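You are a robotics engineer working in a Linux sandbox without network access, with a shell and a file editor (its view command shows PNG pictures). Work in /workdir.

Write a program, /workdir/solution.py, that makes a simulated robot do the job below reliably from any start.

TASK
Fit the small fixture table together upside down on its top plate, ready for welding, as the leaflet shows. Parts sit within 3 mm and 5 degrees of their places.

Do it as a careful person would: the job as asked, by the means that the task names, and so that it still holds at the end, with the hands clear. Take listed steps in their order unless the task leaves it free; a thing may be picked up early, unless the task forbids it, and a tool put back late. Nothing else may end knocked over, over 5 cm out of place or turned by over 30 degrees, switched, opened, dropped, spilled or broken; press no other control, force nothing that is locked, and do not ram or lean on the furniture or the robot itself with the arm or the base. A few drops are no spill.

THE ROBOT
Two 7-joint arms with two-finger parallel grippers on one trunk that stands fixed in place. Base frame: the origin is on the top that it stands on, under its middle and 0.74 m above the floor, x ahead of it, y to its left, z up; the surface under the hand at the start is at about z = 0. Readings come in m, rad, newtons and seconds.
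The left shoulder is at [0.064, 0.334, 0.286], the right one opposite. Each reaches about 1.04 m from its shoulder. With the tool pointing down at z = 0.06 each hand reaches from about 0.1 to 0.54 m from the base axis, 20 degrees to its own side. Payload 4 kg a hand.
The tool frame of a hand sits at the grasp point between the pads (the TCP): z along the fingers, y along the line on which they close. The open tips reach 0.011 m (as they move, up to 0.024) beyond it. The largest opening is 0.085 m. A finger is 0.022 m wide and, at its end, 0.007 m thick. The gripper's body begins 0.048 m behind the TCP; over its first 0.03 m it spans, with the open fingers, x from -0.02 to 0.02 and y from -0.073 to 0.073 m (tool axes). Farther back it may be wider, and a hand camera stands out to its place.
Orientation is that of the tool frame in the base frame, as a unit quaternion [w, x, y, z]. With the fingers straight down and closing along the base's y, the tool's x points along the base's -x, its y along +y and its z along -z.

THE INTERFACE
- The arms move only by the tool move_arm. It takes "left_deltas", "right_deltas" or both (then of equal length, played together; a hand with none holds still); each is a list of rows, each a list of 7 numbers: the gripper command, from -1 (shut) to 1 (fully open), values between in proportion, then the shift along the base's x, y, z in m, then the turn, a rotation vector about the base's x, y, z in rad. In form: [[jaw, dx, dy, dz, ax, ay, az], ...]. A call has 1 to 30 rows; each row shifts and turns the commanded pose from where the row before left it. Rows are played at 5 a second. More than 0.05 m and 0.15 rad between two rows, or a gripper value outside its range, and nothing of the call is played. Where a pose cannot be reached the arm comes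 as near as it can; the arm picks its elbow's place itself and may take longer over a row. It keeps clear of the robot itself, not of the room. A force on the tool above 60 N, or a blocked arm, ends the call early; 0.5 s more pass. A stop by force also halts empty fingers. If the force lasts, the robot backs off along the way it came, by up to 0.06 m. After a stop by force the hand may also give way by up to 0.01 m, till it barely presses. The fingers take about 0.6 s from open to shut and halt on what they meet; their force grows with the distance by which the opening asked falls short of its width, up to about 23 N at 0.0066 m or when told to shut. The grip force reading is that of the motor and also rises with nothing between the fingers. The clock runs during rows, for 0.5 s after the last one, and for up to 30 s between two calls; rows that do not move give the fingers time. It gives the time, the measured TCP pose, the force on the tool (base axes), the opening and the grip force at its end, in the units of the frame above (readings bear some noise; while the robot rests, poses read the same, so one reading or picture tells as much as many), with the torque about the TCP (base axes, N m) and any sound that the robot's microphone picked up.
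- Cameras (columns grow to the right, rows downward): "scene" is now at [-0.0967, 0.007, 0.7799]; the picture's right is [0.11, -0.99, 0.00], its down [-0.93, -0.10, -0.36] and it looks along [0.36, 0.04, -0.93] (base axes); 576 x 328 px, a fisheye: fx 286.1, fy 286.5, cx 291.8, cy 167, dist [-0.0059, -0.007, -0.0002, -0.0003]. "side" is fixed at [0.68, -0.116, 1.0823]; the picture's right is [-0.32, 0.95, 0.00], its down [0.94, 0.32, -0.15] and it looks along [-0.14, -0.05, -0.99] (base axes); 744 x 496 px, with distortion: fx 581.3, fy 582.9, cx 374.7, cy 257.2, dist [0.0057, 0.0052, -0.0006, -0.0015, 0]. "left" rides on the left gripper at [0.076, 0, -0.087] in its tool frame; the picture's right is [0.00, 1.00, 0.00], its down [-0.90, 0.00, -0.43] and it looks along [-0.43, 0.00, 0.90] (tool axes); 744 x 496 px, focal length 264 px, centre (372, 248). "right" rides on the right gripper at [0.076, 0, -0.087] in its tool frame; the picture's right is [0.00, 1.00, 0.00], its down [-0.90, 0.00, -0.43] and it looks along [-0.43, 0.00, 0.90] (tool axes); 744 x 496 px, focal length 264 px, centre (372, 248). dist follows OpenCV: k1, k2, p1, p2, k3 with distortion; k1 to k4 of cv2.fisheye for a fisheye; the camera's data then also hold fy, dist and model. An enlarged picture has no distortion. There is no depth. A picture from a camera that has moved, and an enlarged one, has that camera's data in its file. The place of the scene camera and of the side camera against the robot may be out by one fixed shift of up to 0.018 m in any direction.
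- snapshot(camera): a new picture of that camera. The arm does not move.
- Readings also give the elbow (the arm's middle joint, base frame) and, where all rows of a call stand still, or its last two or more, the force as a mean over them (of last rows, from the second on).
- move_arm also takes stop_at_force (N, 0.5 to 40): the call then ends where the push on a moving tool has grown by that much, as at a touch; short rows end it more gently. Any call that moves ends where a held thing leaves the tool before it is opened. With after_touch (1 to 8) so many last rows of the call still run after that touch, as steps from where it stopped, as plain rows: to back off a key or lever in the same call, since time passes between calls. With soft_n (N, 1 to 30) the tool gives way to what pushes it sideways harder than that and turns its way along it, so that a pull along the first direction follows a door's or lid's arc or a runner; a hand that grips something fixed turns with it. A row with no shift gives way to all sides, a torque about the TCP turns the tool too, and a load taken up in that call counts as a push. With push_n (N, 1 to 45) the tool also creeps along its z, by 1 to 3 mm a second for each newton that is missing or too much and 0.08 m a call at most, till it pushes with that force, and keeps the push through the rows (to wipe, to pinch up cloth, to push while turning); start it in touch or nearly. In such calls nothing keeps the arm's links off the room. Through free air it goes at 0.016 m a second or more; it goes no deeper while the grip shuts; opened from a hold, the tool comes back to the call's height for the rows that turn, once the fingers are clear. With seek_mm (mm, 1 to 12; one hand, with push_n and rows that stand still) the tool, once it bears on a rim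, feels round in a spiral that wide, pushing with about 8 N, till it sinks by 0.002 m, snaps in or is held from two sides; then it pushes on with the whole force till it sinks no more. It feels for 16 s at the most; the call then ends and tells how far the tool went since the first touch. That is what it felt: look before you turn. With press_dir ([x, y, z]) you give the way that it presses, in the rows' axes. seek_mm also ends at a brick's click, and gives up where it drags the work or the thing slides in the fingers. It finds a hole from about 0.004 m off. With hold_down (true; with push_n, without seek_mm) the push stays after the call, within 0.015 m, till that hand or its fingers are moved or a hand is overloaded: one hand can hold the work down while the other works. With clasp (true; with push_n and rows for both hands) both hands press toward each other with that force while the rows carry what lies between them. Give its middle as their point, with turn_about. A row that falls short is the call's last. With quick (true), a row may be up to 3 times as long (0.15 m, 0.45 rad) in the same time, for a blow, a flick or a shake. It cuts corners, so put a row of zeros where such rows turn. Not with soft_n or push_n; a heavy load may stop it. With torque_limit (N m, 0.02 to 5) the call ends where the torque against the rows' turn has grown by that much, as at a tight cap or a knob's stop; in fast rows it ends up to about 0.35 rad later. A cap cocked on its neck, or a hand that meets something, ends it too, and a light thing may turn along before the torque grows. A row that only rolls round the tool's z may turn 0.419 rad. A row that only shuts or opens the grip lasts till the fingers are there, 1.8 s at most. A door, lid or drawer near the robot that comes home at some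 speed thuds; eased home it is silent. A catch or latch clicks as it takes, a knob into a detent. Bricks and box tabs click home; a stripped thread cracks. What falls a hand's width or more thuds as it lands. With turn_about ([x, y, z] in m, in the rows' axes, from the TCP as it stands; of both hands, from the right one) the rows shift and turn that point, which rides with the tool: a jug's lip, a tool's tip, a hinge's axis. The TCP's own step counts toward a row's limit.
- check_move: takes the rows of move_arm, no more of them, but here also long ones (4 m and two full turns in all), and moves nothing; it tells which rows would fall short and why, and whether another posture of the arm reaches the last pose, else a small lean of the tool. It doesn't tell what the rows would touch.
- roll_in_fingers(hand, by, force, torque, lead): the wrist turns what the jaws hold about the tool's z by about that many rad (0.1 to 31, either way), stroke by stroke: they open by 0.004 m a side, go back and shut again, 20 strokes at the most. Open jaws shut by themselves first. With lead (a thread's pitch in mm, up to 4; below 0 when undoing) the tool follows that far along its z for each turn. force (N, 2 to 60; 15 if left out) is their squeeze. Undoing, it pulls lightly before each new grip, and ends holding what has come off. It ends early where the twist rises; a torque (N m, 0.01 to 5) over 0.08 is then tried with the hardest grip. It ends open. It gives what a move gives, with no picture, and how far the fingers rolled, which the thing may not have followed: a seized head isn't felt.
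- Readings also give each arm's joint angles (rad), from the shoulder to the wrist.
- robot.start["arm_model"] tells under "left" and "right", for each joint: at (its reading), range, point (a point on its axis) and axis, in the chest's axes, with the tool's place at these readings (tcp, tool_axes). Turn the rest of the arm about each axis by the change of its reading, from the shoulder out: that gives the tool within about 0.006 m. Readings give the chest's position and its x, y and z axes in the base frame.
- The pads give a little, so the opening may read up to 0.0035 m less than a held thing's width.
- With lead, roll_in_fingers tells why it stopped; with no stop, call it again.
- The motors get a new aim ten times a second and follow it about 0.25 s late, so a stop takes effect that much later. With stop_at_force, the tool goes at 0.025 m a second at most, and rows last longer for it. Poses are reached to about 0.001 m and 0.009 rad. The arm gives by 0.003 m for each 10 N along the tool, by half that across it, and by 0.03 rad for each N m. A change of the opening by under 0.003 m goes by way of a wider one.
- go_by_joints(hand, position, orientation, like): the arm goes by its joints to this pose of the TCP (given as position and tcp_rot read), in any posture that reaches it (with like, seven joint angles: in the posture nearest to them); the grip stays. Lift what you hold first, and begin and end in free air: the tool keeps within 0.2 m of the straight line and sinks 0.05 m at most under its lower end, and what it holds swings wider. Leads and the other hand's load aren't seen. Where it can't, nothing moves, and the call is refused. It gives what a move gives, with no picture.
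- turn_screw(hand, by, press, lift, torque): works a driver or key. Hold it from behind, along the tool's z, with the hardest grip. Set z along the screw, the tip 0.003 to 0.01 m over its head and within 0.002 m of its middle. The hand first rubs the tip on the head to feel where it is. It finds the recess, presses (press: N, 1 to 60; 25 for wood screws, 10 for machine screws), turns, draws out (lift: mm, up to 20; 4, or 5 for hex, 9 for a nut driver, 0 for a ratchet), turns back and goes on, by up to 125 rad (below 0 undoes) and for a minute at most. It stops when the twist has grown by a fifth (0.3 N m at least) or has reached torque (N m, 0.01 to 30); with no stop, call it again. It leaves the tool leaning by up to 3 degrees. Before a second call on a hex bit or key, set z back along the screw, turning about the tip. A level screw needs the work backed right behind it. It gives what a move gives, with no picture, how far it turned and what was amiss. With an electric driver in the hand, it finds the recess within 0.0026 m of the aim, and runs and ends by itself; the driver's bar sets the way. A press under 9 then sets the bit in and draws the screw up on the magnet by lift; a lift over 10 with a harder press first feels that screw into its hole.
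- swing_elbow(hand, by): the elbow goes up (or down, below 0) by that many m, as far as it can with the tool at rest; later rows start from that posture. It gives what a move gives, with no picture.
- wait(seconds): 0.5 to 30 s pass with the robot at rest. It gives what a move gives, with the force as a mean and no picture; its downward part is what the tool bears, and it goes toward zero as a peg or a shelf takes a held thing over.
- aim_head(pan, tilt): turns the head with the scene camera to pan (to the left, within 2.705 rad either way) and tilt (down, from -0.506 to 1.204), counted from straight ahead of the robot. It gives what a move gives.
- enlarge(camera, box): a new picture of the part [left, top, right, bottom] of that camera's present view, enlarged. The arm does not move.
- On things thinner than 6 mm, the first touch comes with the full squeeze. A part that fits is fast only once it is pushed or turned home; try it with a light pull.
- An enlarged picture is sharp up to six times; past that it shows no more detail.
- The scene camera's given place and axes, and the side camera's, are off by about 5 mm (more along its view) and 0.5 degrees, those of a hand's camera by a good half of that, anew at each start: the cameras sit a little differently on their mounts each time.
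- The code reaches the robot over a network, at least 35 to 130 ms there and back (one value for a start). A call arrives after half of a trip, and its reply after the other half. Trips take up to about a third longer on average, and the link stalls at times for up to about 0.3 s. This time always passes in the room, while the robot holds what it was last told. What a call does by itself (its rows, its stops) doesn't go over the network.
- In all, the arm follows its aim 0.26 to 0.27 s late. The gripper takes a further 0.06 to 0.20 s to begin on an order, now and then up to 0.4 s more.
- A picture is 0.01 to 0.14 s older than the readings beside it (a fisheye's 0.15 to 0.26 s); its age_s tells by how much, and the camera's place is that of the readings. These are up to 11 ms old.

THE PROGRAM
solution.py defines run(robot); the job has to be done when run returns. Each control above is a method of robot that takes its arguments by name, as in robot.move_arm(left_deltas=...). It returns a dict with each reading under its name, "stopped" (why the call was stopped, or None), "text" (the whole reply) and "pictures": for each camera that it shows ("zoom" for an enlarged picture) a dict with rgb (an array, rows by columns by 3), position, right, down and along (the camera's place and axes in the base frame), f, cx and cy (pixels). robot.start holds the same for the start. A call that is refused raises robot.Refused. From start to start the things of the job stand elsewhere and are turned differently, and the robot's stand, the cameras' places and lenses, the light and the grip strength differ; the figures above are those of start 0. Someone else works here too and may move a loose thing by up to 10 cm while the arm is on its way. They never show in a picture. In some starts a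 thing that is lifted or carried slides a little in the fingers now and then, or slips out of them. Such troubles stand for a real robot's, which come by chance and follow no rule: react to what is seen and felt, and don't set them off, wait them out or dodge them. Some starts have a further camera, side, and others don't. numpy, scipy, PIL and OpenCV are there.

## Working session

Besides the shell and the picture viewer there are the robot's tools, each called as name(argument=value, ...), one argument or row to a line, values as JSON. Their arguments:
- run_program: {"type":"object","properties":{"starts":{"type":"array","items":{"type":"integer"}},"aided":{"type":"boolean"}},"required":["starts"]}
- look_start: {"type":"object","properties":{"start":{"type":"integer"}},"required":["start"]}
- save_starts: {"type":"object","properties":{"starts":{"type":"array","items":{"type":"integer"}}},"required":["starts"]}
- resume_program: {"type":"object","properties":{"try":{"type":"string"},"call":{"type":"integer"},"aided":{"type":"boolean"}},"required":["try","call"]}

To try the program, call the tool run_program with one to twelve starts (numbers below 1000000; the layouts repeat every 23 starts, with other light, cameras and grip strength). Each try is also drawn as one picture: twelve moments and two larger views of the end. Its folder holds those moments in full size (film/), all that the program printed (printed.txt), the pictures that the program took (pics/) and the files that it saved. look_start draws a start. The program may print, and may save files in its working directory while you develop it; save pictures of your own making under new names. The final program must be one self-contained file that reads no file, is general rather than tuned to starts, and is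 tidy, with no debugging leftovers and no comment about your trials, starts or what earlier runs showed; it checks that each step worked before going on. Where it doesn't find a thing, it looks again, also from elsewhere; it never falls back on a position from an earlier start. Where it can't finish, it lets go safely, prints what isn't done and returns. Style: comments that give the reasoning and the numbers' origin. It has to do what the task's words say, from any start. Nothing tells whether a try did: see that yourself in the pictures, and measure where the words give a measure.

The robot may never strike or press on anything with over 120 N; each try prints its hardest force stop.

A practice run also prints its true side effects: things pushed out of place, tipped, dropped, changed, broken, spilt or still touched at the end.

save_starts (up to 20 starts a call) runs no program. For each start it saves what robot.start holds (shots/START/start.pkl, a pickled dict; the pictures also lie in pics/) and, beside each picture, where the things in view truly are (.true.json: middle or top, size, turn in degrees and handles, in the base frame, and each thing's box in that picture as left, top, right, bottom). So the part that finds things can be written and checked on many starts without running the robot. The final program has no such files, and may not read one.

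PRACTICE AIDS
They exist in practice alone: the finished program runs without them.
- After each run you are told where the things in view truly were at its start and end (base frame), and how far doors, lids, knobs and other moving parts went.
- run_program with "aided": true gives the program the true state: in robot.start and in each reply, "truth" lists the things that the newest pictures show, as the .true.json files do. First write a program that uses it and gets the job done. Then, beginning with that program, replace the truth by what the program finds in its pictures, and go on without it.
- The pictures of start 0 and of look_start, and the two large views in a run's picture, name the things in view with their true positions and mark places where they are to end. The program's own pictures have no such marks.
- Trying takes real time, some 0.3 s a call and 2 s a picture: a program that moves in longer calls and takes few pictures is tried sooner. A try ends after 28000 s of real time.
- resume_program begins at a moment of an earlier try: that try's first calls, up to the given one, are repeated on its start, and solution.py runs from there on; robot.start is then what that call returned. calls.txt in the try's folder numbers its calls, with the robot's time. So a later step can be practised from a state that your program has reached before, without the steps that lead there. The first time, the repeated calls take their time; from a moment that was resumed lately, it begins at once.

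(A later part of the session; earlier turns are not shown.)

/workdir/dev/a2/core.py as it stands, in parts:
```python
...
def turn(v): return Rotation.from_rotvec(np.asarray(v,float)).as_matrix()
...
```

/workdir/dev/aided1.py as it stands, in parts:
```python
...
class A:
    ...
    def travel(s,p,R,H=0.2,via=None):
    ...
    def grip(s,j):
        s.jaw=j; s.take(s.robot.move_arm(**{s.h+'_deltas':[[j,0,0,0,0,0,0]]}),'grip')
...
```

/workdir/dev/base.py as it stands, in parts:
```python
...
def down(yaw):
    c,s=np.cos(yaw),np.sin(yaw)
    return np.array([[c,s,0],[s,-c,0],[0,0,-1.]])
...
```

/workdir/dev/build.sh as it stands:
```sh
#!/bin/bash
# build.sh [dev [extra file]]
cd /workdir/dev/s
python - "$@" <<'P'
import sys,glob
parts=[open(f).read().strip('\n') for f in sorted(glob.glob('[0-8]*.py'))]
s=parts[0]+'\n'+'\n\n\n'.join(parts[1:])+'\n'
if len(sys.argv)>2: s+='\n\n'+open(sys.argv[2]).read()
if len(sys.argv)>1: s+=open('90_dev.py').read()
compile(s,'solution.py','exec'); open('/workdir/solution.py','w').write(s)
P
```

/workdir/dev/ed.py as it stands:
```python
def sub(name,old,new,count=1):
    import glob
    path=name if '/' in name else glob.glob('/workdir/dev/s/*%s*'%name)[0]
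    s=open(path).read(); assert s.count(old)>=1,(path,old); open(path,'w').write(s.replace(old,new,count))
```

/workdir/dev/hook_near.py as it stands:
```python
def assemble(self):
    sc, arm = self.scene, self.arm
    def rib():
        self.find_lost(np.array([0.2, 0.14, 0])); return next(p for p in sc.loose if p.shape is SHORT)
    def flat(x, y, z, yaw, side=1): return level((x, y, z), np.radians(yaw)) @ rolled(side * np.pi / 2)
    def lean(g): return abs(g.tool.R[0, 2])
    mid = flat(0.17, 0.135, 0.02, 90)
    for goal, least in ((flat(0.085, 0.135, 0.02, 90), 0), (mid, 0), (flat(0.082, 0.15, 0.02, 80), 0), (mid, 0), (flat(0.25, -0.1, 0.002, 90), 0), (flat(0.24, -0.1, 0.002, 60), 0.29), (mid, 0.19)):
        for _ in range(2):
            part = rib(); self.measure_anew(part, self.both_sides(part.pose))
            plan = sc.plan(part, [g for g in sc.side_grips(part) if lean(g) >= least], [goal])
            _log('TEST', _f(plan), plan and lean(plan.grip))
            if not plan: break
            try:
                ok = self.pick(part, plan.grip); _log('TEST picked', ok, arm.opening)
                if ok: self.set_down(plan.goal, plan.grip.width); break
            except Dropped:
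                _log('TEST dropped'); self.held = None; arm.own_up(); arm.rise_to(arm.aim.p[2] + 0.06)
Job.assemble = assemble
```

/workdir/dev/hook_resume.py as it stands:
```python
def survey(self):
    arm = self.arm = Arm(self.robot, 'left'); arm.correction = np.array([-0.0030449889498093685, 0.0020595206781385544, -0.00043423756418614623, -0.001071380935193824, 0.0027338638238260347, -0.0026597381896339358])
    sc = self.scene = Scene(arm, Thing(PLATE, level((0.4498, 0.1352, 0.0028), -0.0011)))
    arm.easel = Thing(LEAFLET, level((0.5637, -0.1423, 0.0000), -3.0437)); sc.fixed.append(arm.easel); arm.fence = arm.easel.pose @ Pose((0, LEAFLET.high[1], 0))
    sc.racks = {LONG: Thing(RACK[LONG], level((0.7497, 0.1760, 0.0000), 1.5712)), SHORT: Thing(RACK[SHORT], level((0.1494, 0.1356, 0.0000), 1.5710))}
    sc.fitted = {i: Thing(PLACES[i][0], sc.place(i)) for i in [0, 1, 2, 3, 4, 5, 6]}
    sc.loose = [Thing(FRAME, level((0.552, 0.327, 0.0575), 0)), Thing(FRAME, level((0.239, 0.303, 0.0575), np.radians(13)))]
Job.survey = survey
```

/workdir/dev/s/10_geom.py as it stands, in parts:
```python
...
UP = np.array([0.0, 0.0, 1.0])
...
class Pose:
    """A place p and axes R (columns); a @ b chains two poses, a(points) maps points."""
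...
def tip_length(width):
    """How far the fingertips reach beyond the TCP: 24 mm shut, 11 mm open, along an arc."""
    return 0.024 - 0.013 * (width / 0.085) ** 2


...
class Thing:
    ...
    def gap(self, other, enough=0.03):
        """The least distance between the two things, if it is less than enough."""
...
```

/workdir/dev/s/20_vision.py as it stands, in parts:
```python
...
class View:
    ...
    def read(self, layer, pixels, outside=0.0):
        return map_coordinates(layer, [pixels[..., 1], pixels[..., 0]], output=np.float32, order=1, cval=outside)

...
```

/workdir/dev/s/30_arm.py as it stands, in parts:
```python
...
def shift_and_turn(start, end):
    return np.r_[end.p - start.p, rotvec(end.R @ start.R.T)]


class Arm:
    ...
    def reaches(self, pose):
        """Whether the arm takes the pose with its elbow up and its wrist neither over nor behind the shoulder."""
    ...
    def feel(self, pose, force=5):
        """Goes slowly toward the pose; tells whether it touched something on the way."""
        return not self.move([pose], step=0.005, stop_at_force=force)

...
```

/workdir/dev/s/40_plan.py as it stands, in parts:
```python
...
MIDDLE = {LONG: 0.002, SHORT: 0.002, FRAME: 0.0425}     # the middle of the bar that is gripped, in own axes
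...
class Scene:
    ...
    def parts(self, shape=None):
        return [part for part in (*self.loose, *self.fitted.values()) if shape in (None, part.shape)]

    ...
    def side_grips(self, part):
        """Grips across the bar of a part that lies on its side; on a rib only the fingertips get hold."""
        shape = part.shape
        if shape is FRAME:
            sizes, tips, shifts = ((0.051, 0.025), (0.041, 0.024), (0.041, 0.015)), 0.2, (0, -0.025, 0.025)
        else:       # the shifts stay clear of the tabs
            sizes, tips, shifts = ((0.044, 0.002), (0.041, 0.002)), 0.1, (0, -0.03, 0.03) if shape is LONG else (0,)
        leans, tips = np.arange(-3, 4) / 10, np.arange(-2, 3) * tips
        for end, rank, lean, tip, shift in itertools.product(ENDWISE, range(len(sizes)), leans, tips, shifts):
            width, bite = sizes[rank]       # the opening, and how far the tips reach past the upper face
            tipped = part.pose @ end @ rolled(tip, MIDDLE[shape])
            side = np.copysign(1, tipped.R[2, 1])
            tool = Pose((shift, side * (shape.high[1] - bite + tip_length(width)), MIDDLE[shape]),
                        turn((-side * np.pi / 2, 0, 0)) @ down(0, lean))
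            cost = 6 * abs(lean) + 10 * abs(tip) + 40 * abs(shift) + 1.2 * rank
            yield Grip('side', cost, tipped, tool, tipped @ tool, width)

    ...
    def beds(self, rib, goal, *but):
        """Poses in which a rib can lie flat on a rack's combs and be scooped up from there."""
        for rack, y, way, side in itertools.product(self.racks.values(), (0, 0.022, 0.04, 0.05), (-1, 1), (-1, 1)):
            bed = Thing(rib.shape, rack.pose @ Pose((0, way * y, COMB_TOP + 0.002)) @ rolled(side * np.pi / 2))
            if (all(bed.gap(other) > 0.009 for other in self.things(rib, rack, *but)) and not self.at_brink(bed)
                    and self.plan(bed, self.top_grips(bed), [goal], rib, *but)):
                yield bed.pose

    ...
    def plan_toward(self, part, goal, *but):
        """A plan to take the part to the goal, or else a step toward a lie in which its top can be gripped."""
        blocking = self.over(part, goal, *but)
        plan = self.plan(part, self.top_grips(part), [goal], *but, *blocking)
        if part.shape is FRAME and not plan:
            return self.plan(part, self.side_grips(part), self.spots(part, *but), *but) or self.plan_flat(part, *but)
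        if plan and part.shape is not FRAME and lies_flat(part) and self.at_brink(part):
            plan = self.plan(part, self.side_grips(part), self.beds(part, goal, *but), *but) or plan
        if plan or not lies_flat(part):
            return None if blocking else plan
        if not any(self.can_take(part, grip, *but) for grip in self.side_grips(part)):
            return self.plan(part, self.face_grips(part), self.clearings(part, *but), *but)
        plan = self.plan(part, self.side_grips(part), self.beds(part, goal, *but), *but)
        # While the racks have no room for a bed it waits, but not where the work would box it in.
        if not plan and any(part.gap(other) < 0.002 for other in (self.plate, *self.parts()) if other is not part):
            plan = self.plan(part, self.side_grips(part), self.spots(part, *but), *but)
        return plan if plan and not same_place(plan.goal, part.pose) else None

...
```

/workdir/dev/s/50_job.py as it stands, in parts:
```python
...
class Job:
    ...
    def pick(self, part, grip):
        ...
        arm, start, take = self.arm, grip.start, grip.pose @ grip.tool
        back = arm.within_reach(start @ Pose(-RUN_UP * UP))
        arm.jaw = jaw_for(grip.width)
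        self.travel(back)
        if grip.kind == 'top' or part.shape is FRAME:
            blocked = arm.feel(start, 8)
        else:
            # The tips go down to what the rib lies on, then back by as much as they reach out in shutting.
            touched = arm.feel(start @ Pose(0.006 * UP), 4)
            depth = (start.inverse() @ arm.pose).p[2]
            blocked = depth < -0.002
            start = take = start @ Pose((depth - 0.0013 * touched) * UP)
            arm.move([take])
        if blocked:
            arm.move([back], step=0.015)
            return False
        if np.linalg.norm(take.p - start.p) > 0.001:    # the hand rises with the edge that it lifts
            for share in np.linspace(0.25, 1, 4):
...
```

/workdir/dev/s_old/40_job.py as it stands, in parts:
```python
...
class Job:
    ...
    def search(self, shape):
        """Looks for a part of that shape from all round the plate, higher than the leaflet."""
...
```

```bash
cd /workdir; python - <<'E'
exec(open('/workdir/dev/ed.py').read())
sub('plan',"""            width, bite = sizes[rank]       # the opening, and how far the tips reach past the upper face
""","""            width, bite = sizes[rank]       # the opening, and how far the tips' lower corners pass the upper face
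""")
sub('plan',"""            tool = Pose((shift, side * (shape.high[1] - bite + tip_length(width)), MIDDLE[shape]),
                        turn((-side * np.pi / 2, 0, 0)) @ down(0, lean))
""","""            middle = Pose((shift, 0, MIDDLE[shape]), turn((-side * np.pi / 2, 0, 0)) @ down(0, lean))
            tool = middle @ Pose((bite - shape.high[1] - 0.011 * abs(lean) - tip_length(width)) * UP)
""")
sub('job',"""            touched = arm.feel(start @ Pose(0.006 * UP), 4)
""","""            # Where there is room, leaning tips go on till their middles are as deep as upright ones would be.
            touched = arm.feel(start @ Pose((0.006 + 0.011 * abs(grip.tool.R[0, 2])) * UP), 4)
""")
E
OMP_NUM_THREADS=1 timeout 550 python dev/t_near.py | cut -c1-90 | awk 'NR%2{printf "%s | ",$0;next}{print $6,$7,$8,$9,$10,$11,$12}'; cat dev/hook_resume.py dev/hook_near.py > /tmp/h.py; dev/build.sh dev /tmp/h.py
```

```text
(0.115 0.135 0.020 y90 t90) top->+1 reach 32 take 32 top 7.0 w30 tip40 | top->-1 reach 32 take 32 side 1.2
(0.100 0.135 0.020 y90 t90) top->+1 reach 28 take 24 top 7.0 w30 tip40 | top->-1 reach 28 take 24 side 1.2
(0.085 0.135 0.020 y90 t90) top->+1 reach 28 take 24 side 1.2 w44 tip0 | top->-1 reach 28 take 24 side 1.2
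(0.070 0.135 0.020 y90 t90) top->+1 reach 20 take 20 side 1.2 w44 tip0 | top->-1 reach 20 take 20 side 1.2
(0.055 0.135 0.014 y90 t57) top->+1 reach 28 take 6 side 1.6 w44 tip6 | top->-1 reach 28 take 2 side 3.2
(0.035 0.135 0.002 y90 t90) top->+1 reach 4 take 0 None | top->-1 reach 4 take 0 None 
(0.060 0.141 0.013 y58 t90) top->+1 reach 8 take 0 None | top->-1 reach 8 take 0 None 
(0.060 0.130 0.013 y115 t90) top->+1 reach 0 take 0 None | top->-1 reach 0 take 0 None 
(0.080 0.150 0.020 y75 t90) top->+1 reach 12 take 12 side 2.8 w44 tip6 | top->-1 reach 12 take 12 side 3.2
(0.080 0.120 0.020 y105 t90) top->+1 reach 24 take 24 side 1.2 w44 tip0 | top->-1 reach 24 take 24 side 1.2
(0.085 0.160 0.020 y90 t90) top->+1 reach 12 take 12 side 1.8 w44 tip0 | top->-1 reach 12 take 12 None 
```

resume_program(
  try="040_start57",
  call=266,
  aided=true,
)

```text
start 57: the program ran to its end; ended at 617 s after 164 calls; force stops 0; side effects: none; picture: runs/045_start57/film.png
truly, at the start (base frame, m): long rib middle [0.817, 0.175, 0.024], turned -90.0 degrees; short rib middle [0.217, 0.135, 0.024], turned -90.0 degrees; long rib middle [0.772, 0.175, 0.024], turned -90.0 degrees; short rib middle [0.172, 0.135, 0.024], turned -90.0 degrees; long rib middle [0.727, 0.175, 0.024], turned -90.0 degrees; short rib middle [0.127, 0.135, 0.024], turned -90.0 degrees; long rib middle [0.682, 0.175, 0.024], turned -90.0 degrees; short rib middle [0.082, 0.135, 0.024], turned -90.0 degrees; red leg frame middle [0.642, 0.19, 0.058], turned 89.0 degrees; red leg frame middle [0.239, 0.303, 0.058], turned 13.0 degrees; leaflet middle [0.565, -0.142, 0.133], turned -174.0 degrees; slotted top plate middle [0.45, 0.135, 0.003], turned -180.0 degrees
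truly, at the end (base frame, m): long rib middle [0.45, 0.227, 0.021], turned -180.0 degrees; short rib middle [0.348, 0.135, 0.021], turned -90.0 degrees; long rib middle [0.45, 0.043, 0.021], turned 0.0 degrees; short rib middle [0.552, 0.135, 0.021], turned -90.0 degrees; long rib middle [0.45, 0.192, 0.021], turned 0.0 degrees; short rib middle [0.313, 0.135, 0.021], turned -90.0 degrees; long rib middle [0.45, 0.078, 0.021], turned 0.0 degrees; short rib middle [0.17, 0.134, 0.02], turned -90.0 degrees; red leg frame middle [0.551, 0.327, 0.058], turned 180.0 degrees; red leg frame middle [0.239, 0.303, 0.058], turned 13.0 degrees; slotted top plate middle [0.45, 0.135, 0.003], turned -180.0 degrees
All ten parts are seen at their places.
```

```bash
cd /workdir; grep "TEST\|< pick" runs/045_start57/trace.txt | sed 's/  */ /g; s/short rib//' | cut -d' ' -f4- | cut -c1-140
```

```text
#20 TEST PLAN @(0.1612 0.1354 0.0200 y89.5 t90) [side cost 1.20 tool-tilt 11 roll -90] goal (0.0850 0.1350 0.0200 y-90.0 t90) 0.198669330795
#26 < pick True vs truth [-0.6 -0. -0.4] yaw 0.5 tilt 90.1/90
#26 TEST picked True 0.0357
#40 TEST PLAN @(0.0850 0.1358 0.0200 y-89.9 t90) [side cost 1.20 tool-tilt 11 roll -90] goal (0.1700 0.1350 0.0200 y-90.0 t90) 0.19866933079
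#46 < pick True vs truth [-0.3 0.6 -0.4] yaw 0.1 tilt 90.0/90
#46 TEST picked True 0.036
#48 TEST dropped
#70 TEST PLAN @(0.1599 0.1340 0.0200 y90.6 t90) [side cost 1.20 tool-tilt 11 roll -90] goal (0.1700 0.1350 0.0200 y-90.0 t90) 0.198669330795
#76 < pick True vs truth [-1.7 0.8 -0.2] yaw -0.3 tilt 90.1/90
#76 TEST picked True 0.0362
#90 TEST None None
#98 TEST PLAN @(0.1700 0.1343 0.0200 y-89.8 t90) [side cost 1.20 tool-tilt 11 roll -90] goal (0.1700 0.1350 0.0200 y-90.0 t90) 0.19866933079
#104 < pick True vs truth [-0.5 0.1 1.8] yaw 0.4 tilt 89.7/89
#104 TEST picked True 0.036
#117 TEST PLAN @(0.1697 0.1369 0.0200 y-90.2 t90) [side cost 1.20 tool-tilt 11 roll -90] goal (0.2500 -0.1000 0.0020 y-90.0 t90) 0.198669330
#123 < pick True vs truth [-0.2 -0.1 0.5] yaw -0.2 tilt 90.1/90
#123 TEST picked True 0.0357
#137 TEST PLAN @(0.2499 -0.0979 0.0020 y-89.7 t90) [side cost 1.80 tool-tilt 17 roll -90] goal (0.2400 -0.1000 0.0020 y-120.0 t90) 0.2955202
#143 < pick True vs truth [-1.1 0.2 0.2] yaw 0.5 tilt 89.9/90
#143 TEST picked True 0.036
#152 TEST PLAN @(0.2391 -0.1006 0.0020 y-119.9 t90) [side cost 1.20 tool-tilt 11 roll -90] goal (0.1700 0.1350 0.0200 y-90.0 t90) 0.19866933
#158 < pick True vs truth [-0.1 0.3 -0. ] yaw 0.0 tilt 90.0/90
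#158 TEST picked True 0.0363
```

```bash
cd /workdir; python - <<'E'
exec(open('/workdir/dev/ed.py').read())
sub('plan',"""        # While the racks have no room for a bed it waits, but not where the work would box it in.
        if not plan and any(part.gap(other) < 0.002 for other in (self.plate, *self.parts()) if other is not part):
""","""        # It goes by way of the bench if no one grip suits both its place and a bed. While the racks have
        # no room for a bed it waits, but not where the work would box it in.
        if not plan and (any(self.beds(part, goal, *but))
                         or any(part.gap(other) < 0.002 for other in (self.plate, *self.parts()) if other is not part)):
""")
E
cat > /tmp/h2.py <<'E'
def assemble(self):
    sc, arm = self.scene, self.arm
    print('limits', arm.limits.T[3])
    self.travel(Pose((0.14, 0.12, 0.12), down(np.pi / 2, 0.2)))
    for y in (0.135, 0.11):
      for x in (0.06, 0.04, 0.02, 0.0):
        out = []
        for lean in (0, 0.05, 0.1, 0.15, 0.2, 0.25, 0.3):
            pose = Pose((x, y, 0.003), down(np.pi / 2, lean)) @ Pose(-0.023 * UP)
            ps = [arm.aim, pose + 0.06 * UP, pose]
            t = self.robot._r.check_move(left_deltas=[[0.0, *shift_and_turn(a, b).tolist()] for a, b in zip(ps, ps[1:])])['text']
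            import re
            m = re.search(r'\(row \d: (.*?); short by ([\d.]+) m and ([\d.]+)', t)
            out.append('%s%s' % ('R' if arm.reaches(pose) else '-', 'ok' if 'short' not in t else (m.group(1)[-5:] + m.group(2)[1:] + '/' + m.group(3)[1:]) if m else t[30:80]))
        print(x, y, *out)
Job.assemble = assemble
E
cat dev/hook_resume.py /tmp/h2.py > /tmp/h.py; dev/build.sh dev /tmp/h.py
```

```text
(no output)
```

resume_program(
  try="040_start57",
  call=266,
)

```text
start 57: the program ran to its end; ended at 372 s after 59 calls; force stops 0; side effects: none; picture: runs/046_start57/film.png
truly, at the start (base frame, m): long rib middle [0.817, 0.175, 0.024], turned -90.0 degrees; short rib middle [0.217, 0.135, 0.024], turned -90.0 degrees; long rib middle [0.772, 0.175, 0.024], turned -90.0 degrees; short rib middle [0.172, 0.135, 0.024], turned -90.0 degrees; long rib middle [0.727, 0.175, 0.024], turned -90.0 degrees; short rib middle [0.127, 0.135, 0.024], turned -90.0 degrees; long rib middle [0.682, 0.175, 0.024], turned -90.0 degrees; short rib middle [0.082, 0.135, 0.024], turned -90.0 degrees; red leg frame middle [0.642, 0.19, 0.058], turned 89.0 degrees; red leg frame middle [0.239, 0.303, 0.058], turned 13.0 degrees; leaflet middle [0.565, -0.142, 0.133], turned -174.0 degrees; slotted top plate middle [0.45, 0.135, 0.003], turned -180.0 degrees
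truly, at the end (base frame, m): long rib middle [0.45, 0.227, 0.021], turned -180.0 degrees; short rib middle [0.348, 0.135, 0.021], turned -90.0 degrees; long rib middle [0.45, 0.043, 0.021], turned 0.0 degrees; short rib middle [0.552, 0.135, 0.021], turned -90.0 degrees; long rib middle [0.45, 0.192, 0.021], turned 0.0 degrees; short rib middle [0.313, 0.135, 0.021], turned -90.0 degrees; long rib middle [0.45, 0.078, 0.021], turned 0.0 degrees; short rib middle [0.161, 0.134, 0.02], turned -91.0 degrees; red leg frame middle [0.551, 0.327, 0.058], turned 180.0 degrees; red leg frame middle [0.239, 0.303, 0.058], turned 13.0 degrees; slotted top plate middle [0.45, 0.135, 0.003], turned -180.0 degrees
limits [0.  2.5]
0.06 0.135 -lder).01/.035 -lder).05/.0 -ok -ok -ok -ok -ok
0.04 0.135 -lder).012/.035 -lder).048/.0 -ok -ok -ok -ok -ok
0.02 0.135 -lder).011/.017 -lder).041/.0 -ok -ok -ok -ok -ok
0.0 0.135 -lder).006/.017 -lder).028/.0 -ok -ok -ok -ok - body.03/.0
0.06 0.11 -lder).029/.0 -ok -ok Rok -ok -ok -ok
0.04 0.11 -lder).021/.0 -ok -ok -ok -ok -ok -ok
0.02 0.11 -lder).011/.0 -ok -ok -ok -ok -ok - body.009/.0
0.0 0.11 -ok -ok -ok -ok -ok - body.045/.0 - body.06/.0
All ten parts are seen at their places.
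```

```bash
cd /workdir; ls; ls dev dev/s; cat dev/build.sh; wc -l dev/s/*; cat dev/t_near.py
```

```text
dev
pics
runs
shots
solution.py
start0
dev:
a2
aided1.py
base.py
brief.py
build.sh
ed.py
final_v1.py
hook_corner.py
hook_drop.py
hook_fric.py
hook_head.py
hook_move.py
hook_near.py
hook_resume.py
hook_resume.tpl
ins.py
kin0.py
lg.py
mk_resume.py
mont.py
pf0.py
ribtrace.py
s
s_old
s_old2
s_old3
s_old4
s_old5
s_old6
s_old7
s_old8
s_old9
show.py
showz.py
t_case.py
t_case2.py
t_drag.py
t_fallen.py
t_fallen2.py
t_fr.py
t_leaf.py
t_leaf2.py
t_leaf3.py
t_near.py
t_plan.py
t_stand.py
t_stress.py
t_stress2.py
tr.sh
tv.py
x_seek.py

dev/s:
05_head.py
10_geom.py
20_vision.py
30_arm.py
40_plan.py
50_job.py
90_dev.py
#!/bin/bash
# build.sh [dev [extra file]]
cd /workdir/dev/s
python - "$@" <<'P'
import sys,glob
parts=[open(f).read().strip('\n') for f in sorted(glob.glob('[0-8]*.py'))]
s=parts[0]+'\n'+'\n\n\n'.join(parts[1:])+'\n'
if len(sys.argv)>2: s+='\n\n'+open(sys.argv[2]).read()
if len(sys.argv)>1: s+=open('90_dev.py').read()
compile(s,'solution.py','exec'); open('/workdir/solution.py','w').write(s)
P
    18 dev/s/05_head.py
   256 dev/s/10_geom.py
   247 dev/s/20_vision.py
   250 dev/s/30_arm.py
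   442 dev/s/40_plan.py
   748 dev/s/50_job.py
   109 dev/s/90_dev.py
  2070 total
exec(open('/workdir/dev/t_plan.py').read().split("if __name__")[0])
job,L=setup('042_start57',3); sc=job.scene; sc.loose=[p for p in sc.loose if p.shape is FRAME]
idx=min(set(range(10))-set(sc.fitted))
if len(sys.argv)>1: exec(sys.argv[1])
def drop(x,y,yaw,side):
    """lowest resting plane"""
    rib=Thing(SHORT,level((x,y,0.0),np.radians(yaw))@rolled(side*np.pi/2)); shape=SHORT
    face=np.array([(a,0,z) for (x0,x1),_,(z0,z1) in shape.boxes for a in np.arange(x0+0.0015,x1,0.003) for z in np.linspace(z0+0.0015,z1-0.0015,6)])
    above=rib.pose(face)+0.03*UP; free=np.min([o.meets(above,above*(1,1,0)) for o in sc.things()],axis=0); h=0.03*(1-free)
    T=np.column_stack([np.ones(len(face)),face[:,0],face[:,2]]); s=linprog([1,0,0.002],A_ub=-T,b_ub=-h,bounds=(None,None)).x
    rib.pose=(rib.pose+(s[0]+0.002)*UP).nudged([0,0,0,-side*np.arctan(s[2]),0,side*np.arctan(s[1])]); return rib
for x,y,yaw in [(0.115,0.135,90),(0.1,0.135,90),(0.085,0.135,90),(0.07,0.135,90),(0.055,0.135,90),(0.035,0.135,90),(0.06,0.141,58),(0.06,0.13,115),(0.08,0.15,75),(0.08,0.12,105),(0.085,0.16,90)]:
    for side in (1,-1):
        rib=drop(x,y,yaw,side); sc.loose.append(rib); pl=sc.next_plan(idx); gs=list(sc.side_grips(rib))
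        print(P(rib.pose),'top->%+.0f'%rib.pose.R[0,2],'reach',sum(sc.arm.reaches(g.start) for g in gs),'take',sum(sc.can_take(rib,g) for g in gs),pl and '%s %.1f w%.0f tip%.0f'%(pl.grip.kind,pl.grip.cost,pl.grip.width*1e3,np.degrees(np.arccos(min(1,pl.grip.pose.R[:,2]@rib.pose.R[:,2])))),flush=True); sc.loose.pop()
```

```bash
cd /workdir; cat dev/s/40_plan.py
```

```text
# ---------------------------------------------------------------- planning

# The leaflet's steps 2 to 6: each part's place in the plate's axes. Seated ribs have their tabs
# 4 mm deep in the 5 mm plate; the frames stand on it, between the inner and the outer short rib.
PLACES = ([(LONG, level((0, s * y, 0.0185), 0)) for y in LONG_AT for s in (-1, 1)]
          + [(SHORT, level((s * x, 0, 0.0185), np.pi / 2)) for x in SHORT_AT for s in (-1, 1)]
          + [(FRAME, level((s * np.mean(SHORT_AT), 0, 0.06), np.pi / 2)) for s in (-1, 1)])
STANDS = {LONG: 0.024, SHORT: 0.024, FRAME: 0.0575}     # height of the middle, in a rack or on the bench
MIDDLE = {LONG: 0.002, SHORT: 0.002, FRAME: 0.0425}     # the middle of the bar that is gripped, in own axes
# The TCP in the part's axes: 31 mm of a rib and all of a frame's bar lie between the pads. On ribs
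# it is 8 mm toward the camera, whose weight then rests on the part's middle.
GRIP = {LONG: (0.008, 0, 0.013), SHORT: (0.008, 0, 0.013), FRAME: (0, 0, 0.0455)}
WIDE = {LONG: 0.021, SHORT: 0.021, FRAME: 0.051}        # opening to come down over a part
SLACK = 0.035       # a part that slides farther than this in the fingers has left them
SPARE = (0.0012, 0.0006, 0.0001)    # room round the hand: the arm's own error; less where nothing else is left
RUN_UP = 0.045      # the last of the way to a grip goes straight along the fingers
# What the hand fills above a rib while it takes or fits it, in the rib's axes.
HEADROOM = Shape('headroom', None, [(-0.05, 0.05, -0.068, 0.068, 0.06, 0.2)])

# kind: 'top', 'side', 'post' or 'face'; pose: the part as it will lie between the pads; tool: the TCP in
# its axes; start: the TCP before the fingers shut, with the opening width.
Grip = namedtuple('Grip', 'kind cost pose tool start width')
Plan = namedtuple('Plan', 'part grip goal')


def lies_flat(part):
    return abs(part.pose.R[2, 1]) > 0.5


def same_place(a, b):
    """Whether two poses differ by no more than two measurements of a fallen part may: 4 mm and 4 degrees."""
    return (np.linalg.norm(a.p - b.p) < 0.004 and abs(a.R[:, 0] @ b.R[:, 0]) > 0.998
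            and abs(a.R[2, 2] - b.R[2, 2]) < 0.3)


def rising(shape, pose):
    """A part on its way straight up from the pose, as far as a frame's bar."""
    return [Thing(shape, pose + rise * UP) for rise in np.arange(6) * 0.02]


def spine_of(part, lower=0.0):
    """Points along the middle of the part's bar, or that much lower."""
    return part.pose(np.linspace(-1, 1, 60)[:, None] * (part.shape.high[0], 0, 0) + (MIDDLE[part.shape] - lower) * UP)


class Scene:
    """What is known of the bench, and the choice of grips, ways and places on it."""

    def __init__(self, arm, plate):
        self.arm, self.plate = arm, plate
        self.loose, self.fitted = [], {}        # parts yet to fit; parts fitted, by their index in PLACES
        self.racks = {}
        self.fixed = [Thing(COLUMN, Pose(arm.shoulder * (1, s, 0))) for s in (-1, 1)] + [Thing(POST, Pose())]
        self.ground = []                        # the views that show where the bench is bare
        self.misses = []                        # the kind of each grip that has missed, and the part's pose
        self.snags = []                         # poses into which a dragged rib would not go
        self.spare = SPARE[0]

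    def parts(self, shape=None):
        return [part for part in (*self.loose, *self.fitted.values()) if shape in (None, part.shape)]

    def things(self, *but):
        return [thing for thing in (self.plate, *self.parts(), *self.racks.values(), *self.fixed) if thing not in but]

    def missing(self, shape):
        return sum(kind is shape for kind, _ in PLACES) - len(self.parts(shape))

    def forget(self, part):
        self.loose = [other for other in self.loose if other is not part]
        self.fitted = {index: other for index, other in self.fitted.items() if other is not part}

    def missed(self, part, kind=None):
        """How often a grip (of that kind) has missed the part as it lies now."""
        return sum(kind in (None, tried) and same_place(pose, part.pose) for tried, pose in self.misses)

    def place(self, index):
        return self.plate.pose @ PLACES[index][1]

    def move_plate(self, pose):
        """What is fitted moves with it."""
        self.plate.pose = pose
        for index, part in self.fitted.items():
            part.pose = self.place(index)

    def slots(self, shape):
        return [self.racks[shape].pose @ Pose((0, y, STANDS[shape])) for y in SLOTS]

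    def stands(self, part):
        """Whether a frame stands on the bench, or a rib in its rack (where it has 9 degrees of play)."""
        height, (pitch, _, upright) = part.pose.p[2], part.pose.R[2]
        if abs(height - STANDS[part.shape]) > 0.002 or abs(pitch) > 0.02 or upright < 0.975:
            return False
        return part.shape is FRAME or any(in_line(part.pose, slot, 0.006) for slot in self.slots(part.shape))

    def buried(self, part):
        """Whether the part cannot be there: with a third of its spine inside other things, with the foot of its
        bar through a rack's teeth, or with a corner well inside the bench."""
        inside = np.any([other.holds(spine_of(part)) for other in self.things(part) if other not in self.fixed], axis=0)
        return (inside.mean() > 0.33 or part.bounds()[0][2] < -0.006
                or any(rack.holds(spine_of(part, 0.014), 0.0015).any() for rack in self.racks.values()))

    def at_brink(self, rib):
        """Whether a flat rib's foot is within 20 mm, which a scoop may push it, of the end of a rack's combs."""
        return any(abs(rack.pose.inverse()(rib.pose((0, 0, -0.036)))[1]) > rack.shape.high[1]
                   and rack.gap(rib, 0.003) < 0.003 for rack in self.racks.values())

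    def covered(self, part):
        spine = spine_of(part)
        return any(other.meets(spine, spine + UP).min() < 1 for other in self.loose if other is not part)

    def settle(self, part):
        """Lays a part that is on its side onto what is under it, if that moves no point by over 4 mm.

        The pictures give its height and roll less well than the fingertips need them. It rests in that
        plane, of all that clear its supports, which is the lowest at its middle.
        """
        shape, pose = part.shape, part.pose
        side = np.sign(pose.R[2, 1])
        face = np.array([(x, -side * shape.high[1], z) for (x0, x1), _, (z0, z1) in shape.boxes
                         for x in np.arange(x0 + 0.0015, x1, 0.003) for z in np.linspace(z0 + 0.0015, z1 - 0.0015, 6)])
        above = pose(face) + 0.004 * UP
        free = np.min([other.meets(above, above * (1, 1, 0)) for other in self.things(part)], axis=0)
        terms = np.column_stack([np.ones(len(face)), face[:, 0], face[:, 2]])
        gaps = np.where(free > 0, free, 1) * above[:, 2] - 0.004        # what starts inside a thing is beside it
        sink = linprog([-1, 0, -MIDDLE[shape]], A_ub=terms, b_ub=gaps, bounds=(None, None)).x
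        if sink is not None and np.abs(terms @ sink).max() < 0.004:
            part.pose = (pose + -sink[0] * UP).nudged([0, 0, 0, side * sink[2], 0, -side * sink[1]])

    def room(self, thing, *but, enough=0.03):
        """The least gap between the thing and all else. Tall things get 4 mm more: they meet the
        hand's body and wrist, whose places are less sure than the fingers'."""
        gaps = [thing.gap(other, enough + 0.004) - 0.004 * (other.shape in (FRAME, LEAFLET))
                for other in self.things(*but)]
        return min(thing.bounds()[0][2], *gaps)

    def hand_fits(self, width, pose, *but):
        """Whether the hand can come to the pose along its fingers."""
        return all(self.room(Thing(hand_shape(width), pose @ Pose(-back * UP)), *but, enough=0.002) > self.spare
                   for back in np.linspace(0, RUN_UP, 4))

    # -- ways

    def route(self, goal, load, floor):
        """The lowest way for the hand that passes everything by 10 mm; failing that, the roomiest.

        load is the held part in tool axes, or None. It is taken to hang as low as a slide could leave it,
        and may be turned over the plate, where its ends have the most room. What is too tall to be
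        passed over is passed by way of the plate.
        """
        arm, hand = self.arm, hand_shape(round(max(self.arm.opening, 0.0425 * (self.arm.jaw + 1)), 3))
        vias = [[]]
        if load and abs(wrap(yaw_of(goal.R) - yaw_of(arm.aim.R))) > 0.3:
            along = heading(yaw_of(arm.aim.R))
            points = [self.plate.pose((0, y, 0)) for y in (0, -0.03, 0.03)]
            vias += [[p] for p in points] + [[arm.aim.p + along * (along @ (p - arm.aim.p)), p] for p in points]
        best, found, heights = 0.001, None, np.arange(max(floor, min(arm.aim.p[2], goal.p[2])), 0.45, 0.015)
        for height, via in [*itertools.product(heights, vias), *itertools.product(heights, [[self.plate.pose.p]])]:
            legs, gap = arm.legs(goal, height, via), 0.01
            for pose in itertools.chain(*legs[1:-1]):
                gap = min(gap, self.room(Thing(hand, pose), enough=0.01))
                if load:
                    gap = min(gap, self.room(Thing(load.shape, pose @ load.pose + (0.01 - SLACK) * UP), enough=0.01))
                if gap <= best:
                    break
            else:
                best, found = gap + 1e-4, legs
                if best > 0.01:
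                    break
        return found

    # -- grips

    def top_grips(self, part):
        """Grips on the two faces, from the top edge.

        A lean in the part's plane keeps the pads flat on it and brings near and far places within reach.
        A rib may also be tipped by the shutting fingers: within its play if it stands in the rack, and by
        up to 40 degrees if it lies with its top edge free, so that one finger gets under it. Where
        something lies close beside an upright rib, the fingers may stay higher.
        """
        shape, pose, pivot = part.shape, part.pose, -0.016
        leans, tips, racked = np.arange(-0.4, 0.41, 0.05), [0], shape is not FRAME and self.stands(part)
        if racked:
            pivot, tips = COMB_TOP - 0.003 - STANDS[shape], np.arange(-0.15, 0.151, 0.01)
            pose = level(pose((0, 0, pivot)), bearing(pose.R[:, 0])) + -pivot * UP
        elif shape is not FRAME:
            leans, tips = leans[::2], np.arange(-0.7, 0.71, 0.1)
        rises = (0,) if shape is FRAME or lies_flat(part) else (0, 0.011, 0.019)
        for end, lean, tip, rise in itertools.product(ENDWISE, leans, tips, rises):
            tipped = pose @ end @ rolled(tip, pivot)
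            # A steep scoop is 6 mm shallower, or the lower finger would meet the bench under the rack.
            tool = Pose(GRIP[shape], down(0, lean)) + max(rise, 0.006 * (abs(tip) > 0.45)) * UP
            width = round(WIDE[shape] + 0.013 * abs(tip), 3)
            edge = (tipped.inverse() @ part.pose)((0, 0, shape.high[2]))[1]
            aside = np.sign(edge) * max(0, abs(edge) - (width / 2 - shape.high[1] - 0.002))
            cost = 2 * abs(lean) + 10 * abs(tip) + 20 * max(0, abs(tip) - 0.12) * racked + 400 * rise
            yield Grip('top', cost, tipped, tool, tipped @ (tool + (0, aside, 0)), width)

    def side_grips(self, part):
        """Grips across the bar of a part that lies on its side; on a rib only the fingertips get hold."""
        shape = part.shape
        if shape is FRAME:
            sizes, tips, shifts = ((0.051, 0.025), (0.041, 0.024), (0.041, 0.015)), 0.2, (0, -0.025, 0.025)
        else:       # the shifts stay clear of the tabs
            sizes, tips, shifts = ((0.044, 0.002), (0.041, 0.002)), 0.1, (0, -0.03, 0.03) if shape is LONG else (0,)
        leans, tips = np.arange(-3, 4) / 10, np.arange(-2, 3) * tips
        for end, rank, lean, tip, shift in itertools.product(ENDWISE, range(len(sizes)), leans, tips, shifts):
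            width, bite = sizes[rank]       # the opening, and how far the tips' lower corners pass the upper face
            tipped = part.pose @ end @ rolled(tip, MIDDLE[shape])
            side = np.copysign(1, tipped.R[2, 1])
            middle = Pose((shift, 0, MIDDLE[shape]), turn((-side * np.pi / 2, 0, 0)) @ down(0, lean))
            tool = middle @ Pose((bite - shape.high[1] - 0.011 * abs(lean) - tip_length(width)) * UP)
            cost = 6 * abs(lean) + 10 * abs(tip) + 40 * abs(shift) + 1.2 * rank
            yield Grip('side', cost, tipped, tool, tipped @ tool, width)

    def post_grips(self, frame):
        """Grips across one post, leaning about halfway between its length and its face: a frame that stands
        on its head can be laid down so. They are shallow enough for the tips to stay off the bench then."""
        for end, x, lean in itertools.product(ENDWISE, (-POST_AT, POST_AT), (0.65, 0.8, 0.95)):
            pose = frame.pose @ end
            tool = Pose((x, -0.013, -0.02), turn(-np.pi / 2 * UP) @ turn((0, -lean, 0)))
            yield Grip('post', 2 * abs(lean - 0.8), pose, tool, pose @ tool, WIDE[FRAME])

    def face_grips(self, rib):
        """The two fingertips 4 mm over a flat rib's face, and 50 mm apart along it so that it keeps its bearing."""
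        for end, lean, shift in itertools.product(ENDWISE, np.arange(-5, 6) / 10, (0, -0.008, 0.008)):
            pose = rib.pose @ end
            side = np.sign(pose.R[2, 1])
            tip = Pose((0, 0.006 * side, MIDDLE[rib.shape] + shift),
                       turn((-side * np.pi / 2, 0, 0)) @ down(np.pi / 2, lean))
            tool = tip @ Pose((0.011 * np.sign(lean), 0, -tip_length(0.05)))     # leaning, its lower edge touches
            yield Grip('face', 6 * abs(lean) + 100 * abs(shift), pose, tool, pose @ tool, 0.05)

    def grips(self, part, kind):
        return getattr(self, kind + '_grips')(part)

    def can_take(self, part, grip, *but):
        """Whether the hand gets to the grip, at most 56 degrees from upright, without touching anything.
        What has missed twice is not tried again."""
        return (grip.start.R[2, 2] < -0.56 and self.arm.reaches(grip.start) and self.missed(part, grip.kind) < 2
                and self.arm.reaches(grip.pose @ grip.tool + 0.02 * UP)
                and self.hand_fits(grip.width, grip.start, part, *but)
                and Thing(hand_shape(grip.width, True), grip.start).gap(part, 0.002) > 0.001)

    def edges_free(self, part, pose, *but):
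        """Whether the part, lying flat at that pose, would have room for an easy grip across its bar."""
        moved = Thing(part.shape, pose)
        return any(self.can_take(moved, grip, part, *but) for grip in self.side_grips(moved) if grip.cost < 3)

    def plan(self, part, grips, goals, *but):
        """The first of the goals that one of the grips can take the part to, with the easiest such grip."""
        arm, grips = self.arm, sorted(grips, key=lambda grip: grip.cost)
        above = [other.shape for other in self.over(part, part.pose + 0.02 * UP, *but)]
        if part.shape is not FRAME and FRAME in above:
            return None         # in rising, the rib would overturn the frame
        grips = list(itertools.dropwhile(lambda grip: not self.can_take(part, grip, *but), grips))
        can_take = functools.cache(lambda k: self.can_take(part, grips[k], *but))
        for goal in goals if grips else ():
            if self.over(part, goal, *but):
                continue
            options = []
            for (k, grip), end in itertools.product(enumerate(grips), ENDWISE):
                put = goal @ end @ grip.tool
                if put.R[2, 2] < 0.05 and all(map(arm.reaches, (put, put + 0.04 * UP, put @ Pose(-0.04 * UP)))):
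                    twists = np.abs([arm.twist(grip.start), arm.twist(put), arm.twist(Pose(put.p, grip.start.R))])
                    options.append((grip.cost + 0.1 * twists.sum() + 5 * max(0, twists.max() - TWIST), k, goal @ end))
            for _, k, end in sorted(options, key=lambda option: option[0]):
                if can_take(k) and self.hand_fits(grips[k].width, end @ grips[k].tool, part, *but):
                    return Plan(part, grips[k], end)
        return None

    # -- places

    def over(self, part, pose, *but):
        """The other loose parts that are at that pose of the part or over it; frames also if they are close by."""
        way = rising(part.shape, pose + 0.002 * UP)     # clear of what it would lie on
        return [other for other in self.loose if other not in (part, *but)
                and min(thing.gap(other, 0.005) for thing in way) < (0.004 if other.shape is FRAME else 0.001)]

    def in_the_way(self, thing, margin):
        """Whether the thing is where the hand will be for one of the ribs that are left, or over one of them."""
        ribs = [part for part in self.loose if part.shape is not FRAME]
        poses = [self.place(index) for index, (shape, _) in enumerate(PLACES)
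                 if index not in self.fitted and shape is not FRAME] + [rib.pose for rib in ribs if not lies_flat(rib)]
        needed = [Thing(HEADROOM, pose) for pose in poses]
        if thing.shape is FRAME:
            needed += [other for rib in ribs for other in rising(rib.shape, rib.pose + 0.02 * UP)]
        return any(other.gap(thing) < margin for other in needed)

    def bare(self, points):
        """Which of the points were seen to be on the bench's wood."""
        return np.any([view.shows(points) & (view.read(view.wood, view.project(points)) > 0.5)
                       for view in self.ground], axis=0)

    def spots(self, part, *but, flat=False):
        """Poses in which a frame can stand, or any part lie flat, on bare bench and in nobody's way; the nearest
        first. A long rib also has room along the plate's middle."""
        flat = flat or part.shape is not FRAME
        length, width, height = part.shape.high[[0, 2, 1]] if flat else part.shape.high
        stance, width = Pose(height * UP) @ rolled(flat * np.pi / 2), max(0.032, width - 0.005)
        on_plate = Thing(part.shape, self.plate.pose @ Pose(PLATE.high[2] * UP) @ stance)
        if part.shape is LONG and all(on_plate.gap(other) > 0.02 for other in self.things(part, self.plate, *but)):
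            yield on_plate.pose
        steps, base = np.arange(-0.45, 0.451, 0.015), bearing(self.plate.pose.R[:, 0])
        x, y, yaw = (grid.ravel() for grid in np.meshgrid(steps, steps, base + np.arange(6 + 6 * flat) * np.pi / 6))
        middle = np.column_stack([part.pose.p[0] + x, part.pose.p[1] + y, np.zeros(len(x))])
        along, across = (np.column_stack([np.cos(a), np.sin(a), np.zeros(len(a))]) for a in (yaw, yaw + np.pi / 2))
        keep = np.argsort(np.hypot(x, y) + 0.015 * np.abs(wrap(2 * (yaw - bearing(part.pose.R[:, 0])))))
        for a, b in itertools.product((-1.03, -0.5, 0.5, 1.03), (-1, 1)):       # all round its foot
            points = middle[keep] + a * length * along[keep] + b * width * across[keep]
            keep = keep[self.bare(points)]
        for k in keep:
            spot = Thing(part.shape, level(middle[k], yaw[k]) @ stance)
            if (self.arm.reaches(Pose(spot.pose(GRIP[part.shape]), down(0))) and not self.in_the_way(spot, 0.014)
                    and all(spot.gap(other) > 0.02 for other in self.things(part, *but))):
                yield spot.pose

    def homes(self, part):
        """Where a part can wait upright: a frame on the bench, a rib in its rack next to the others."""
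        if part.shape is FRAME:
            return self.spots(part)
        return sorted(self.slots(part.shape), key=lambda slot: -np.linalg.norm(slot.p - self.plate.pose.p))

    def beds(self, rib, goal, *but):
        """Poses in which a rib can lie flat on a rack's combs and be scooped up from there."""
        for rack, y, way, side in itertools.product(self.racks.values(), (0, 0.022, 0.04, 0.05), (-1, 1), (-1, 1)):
            bed = Thing(rib.shape, rack.pose @ Pose((0, way * y, COMB_TOP + 0.002)) @ rolled(side * np.pi / 2))
            if (all(bed.gap(other) > 0.009 for other in self.things(rib, rack, *but)) and not self.at_brink(bed)
                    and self.plan(bed, self.top_grips(bed), [goal], rib, *but)):
                yield bed.pose

    def drags(self, rib, *but):
        """The straight ways, as lists of poses, along which a flat rib can be dragged.

        Only the bench's wood holds it less than the fingertips do, so there are none for a rib on the plate
        (with its middle 7 mm high) or on a rack. 3 mm higher, it is clear of what it lies on but not of the
        plate's rim or a rail. Far from where it lies, the bench has to have been seen under it.
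        """
        if rib.pose.p[2] > 0.0065:
            return

        def free(pose):
            near = np.linalg.norm(pose.p - rib.pose.p) < 0.06
            return (all(Thing(rib.shape, pose + 0.003 * UP).gap(other, 0.001) > 0 for other in self.things(rib, *but))
                    and not any(same_place(pose, snag) for snag in self.snags)
                    and (near or self.bare(spine_of(Thing(rib.shape, pose))).mean() > 0.7))

        along = heading(bearing(rib.pose.R[:, 0]))
        for side, slant in filter(any, itertools.product((-1, 1, 0), (0, -2, 2))):
            way = side * np.cross(UP, along) + slant * along
            poses = (rib.pose + far * way for far in np.arange(0.004, 0.06 if side else 0.12, 0.002))
            yield list(itertools.takewhile(free, poses))

    def clearings(self, rib, *but):
        """Poses to which a flat rib can be dragged so that the fingers get at both its edges.

        Along each way the middle of the first good stretch is taken; long stretches come first.
        """
        stretches = [list(itertools.islice((pose for pose in way if self.edges_free(rib, pose, *but)), 7))
                     for way in self.drags(rib, *but)]
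        stretches = sorted(filter(None, stretches),
                           key=lambda stretch: (-min(len(stretch), 5), np.linalg.norm(stretch[0].p - rib.pose.p)))
        return [stretch[len(stretch) // 2] for stretch in stretches]

    # -- what to do next

    def plan_aside(self, part, *reserved):
        """A plan to get a part out of the way, and clear of the reserved things: upright if it can be, else flat."""
        def clear(poses):
            return (pose for pose in poses if not same_place(pose, part.pose)
                    and all(Thing(part.shape, pose).gap(thing) > 0.02 for thing in reserved))

        plan = self.plan(part, self.top_grips(part), clear(self.homes(part)))
        if plan or not lies_flat(part):
            return plan
        return self.plan(part, self.side_grips(part), clear(self.spots(part)))

    def plan_flat(self, frame, *but):
        """A plan to lay a frame, whose bar cannot be got at, down where it can."""
        spots = (pose for pose in self.spots(frame, *but, flat=True)
                 if not same_place(pose, frame.pose) and self.edges_free(frame, pose, *but))
        return self.plan(frame, self.post_grips(frame), spots, *but)

    def plan_toward(self, part, goal, *but):
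        """A plan to take the part to the goal, or else a step toward a lie in which its top can be gripped."""
        blocking = self.over(part, goal, *but)
        plan = self.plan(part, self.top_grips(part), [goal], *but, *blocking)
        if part.shape is FRAME and not plan:
            return self.plan(part, self.side_grips(part), self.spots(part, *but), *but) or self.plan_flat(part, *but)
        if plan and part.shape is not FRAME and lies_flat(part) and self.at_brink(part):
            plan = self.plan(part, self.side_grips(part), self.beds(part, goal, *but), *but) or plan
        if plan or not lies_flat(part):
            return None if blocking else plan
        if not any(self.can_take(part, grip, *but) for grip in self.side_grips(part)):
            return self.plan(part, self.face_grips(part), self.clearings(part, *but), *but)
        plan = self.plan(part, self.side_grips(part), self.beds(part, goal, *but), *but)
        # It goes by way of the bench if no one grip suits both its place and a bed. While the racks have
        # no room for a bed it waits, but not where the work would box it in.
        if not plan and (any(self.beds(part, goal, *but))
                         or any(part.gap(other) < 0.002 for other in (self.plate, *self.parts()) if other is not part)):
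            plan = self.plan(part, self.side_grips(part), self.spots(part, *but), *but)
        return plan if plan and not same_place(plan.goal, part.pose) else None

    def next_plan(self, index):
        """The next move toward filling that place."""
        shape, goal = PLACES[index][0], self.place(index)
        for frame in self.loose if shape is not FRAME else ():
            if frame.shape is FRAME and (not self.stands(frame) or self.in_the_way(frame, 0.006)):
                plan = self.plan_aside(frame) or self.plan_flat(frame)
                if plan:
                    return plan

        def order(part):        # uncovered parts first, of those the fallen ones, then the nearest
            return self.covered(part), self.stands(part), np.linalg.norm(part.pose.p - self.plate.pose.p)

        parts = sorted((part for part in self.loose if part.shape is shape), key=order)
        drags = []              # a dragged rib may not follow, so these come second
        for plan in filter(None, (self.plan_toward(part, goal) for part in parts)):
            if plan.grip.kind != 'face':
                return plan
            drags.append(plan)
        if drags:
            return drags[0]
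        # Another part may lie on the place, or too close for the fingers: then that one has to go first.
        movable = self.loose + [part for part in self.fitted.values() if part.shape is shape]
        for part, other in sorted(itertools.product(parts, movable), key=lambda pair: pair[0].gap(pair[1], 0.1)):
            wish = other is not part and self.plan_toward(part, goal, other)
            if wish:
                hand = hand_shape(wish.grip.width)
                plan = self.plan_aside(other, Thing(shape, wish.goal), Thing(hand, wish.grip.start),
                                       Thing(hand, wish.goal @ wish.grip.tool))
                if plan:
                    return plan
        # The last resort is to drag a fallen rib as far as it goes, toward the plate: it will lie differently then.
        for rib in self.loose:
            if rib.shape is not FRAME and lies_flat(rib):
                ends = sorted((way[-1] for way in self.drags(rib) if len(way) > 5),
                              key=lambda end: np.linalg.norm(end.p - self.plate.pose.p))
                plan = self.plan(rib, self.face_grips(rib), ends)
                if plan:
                    return plan
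        return None
```

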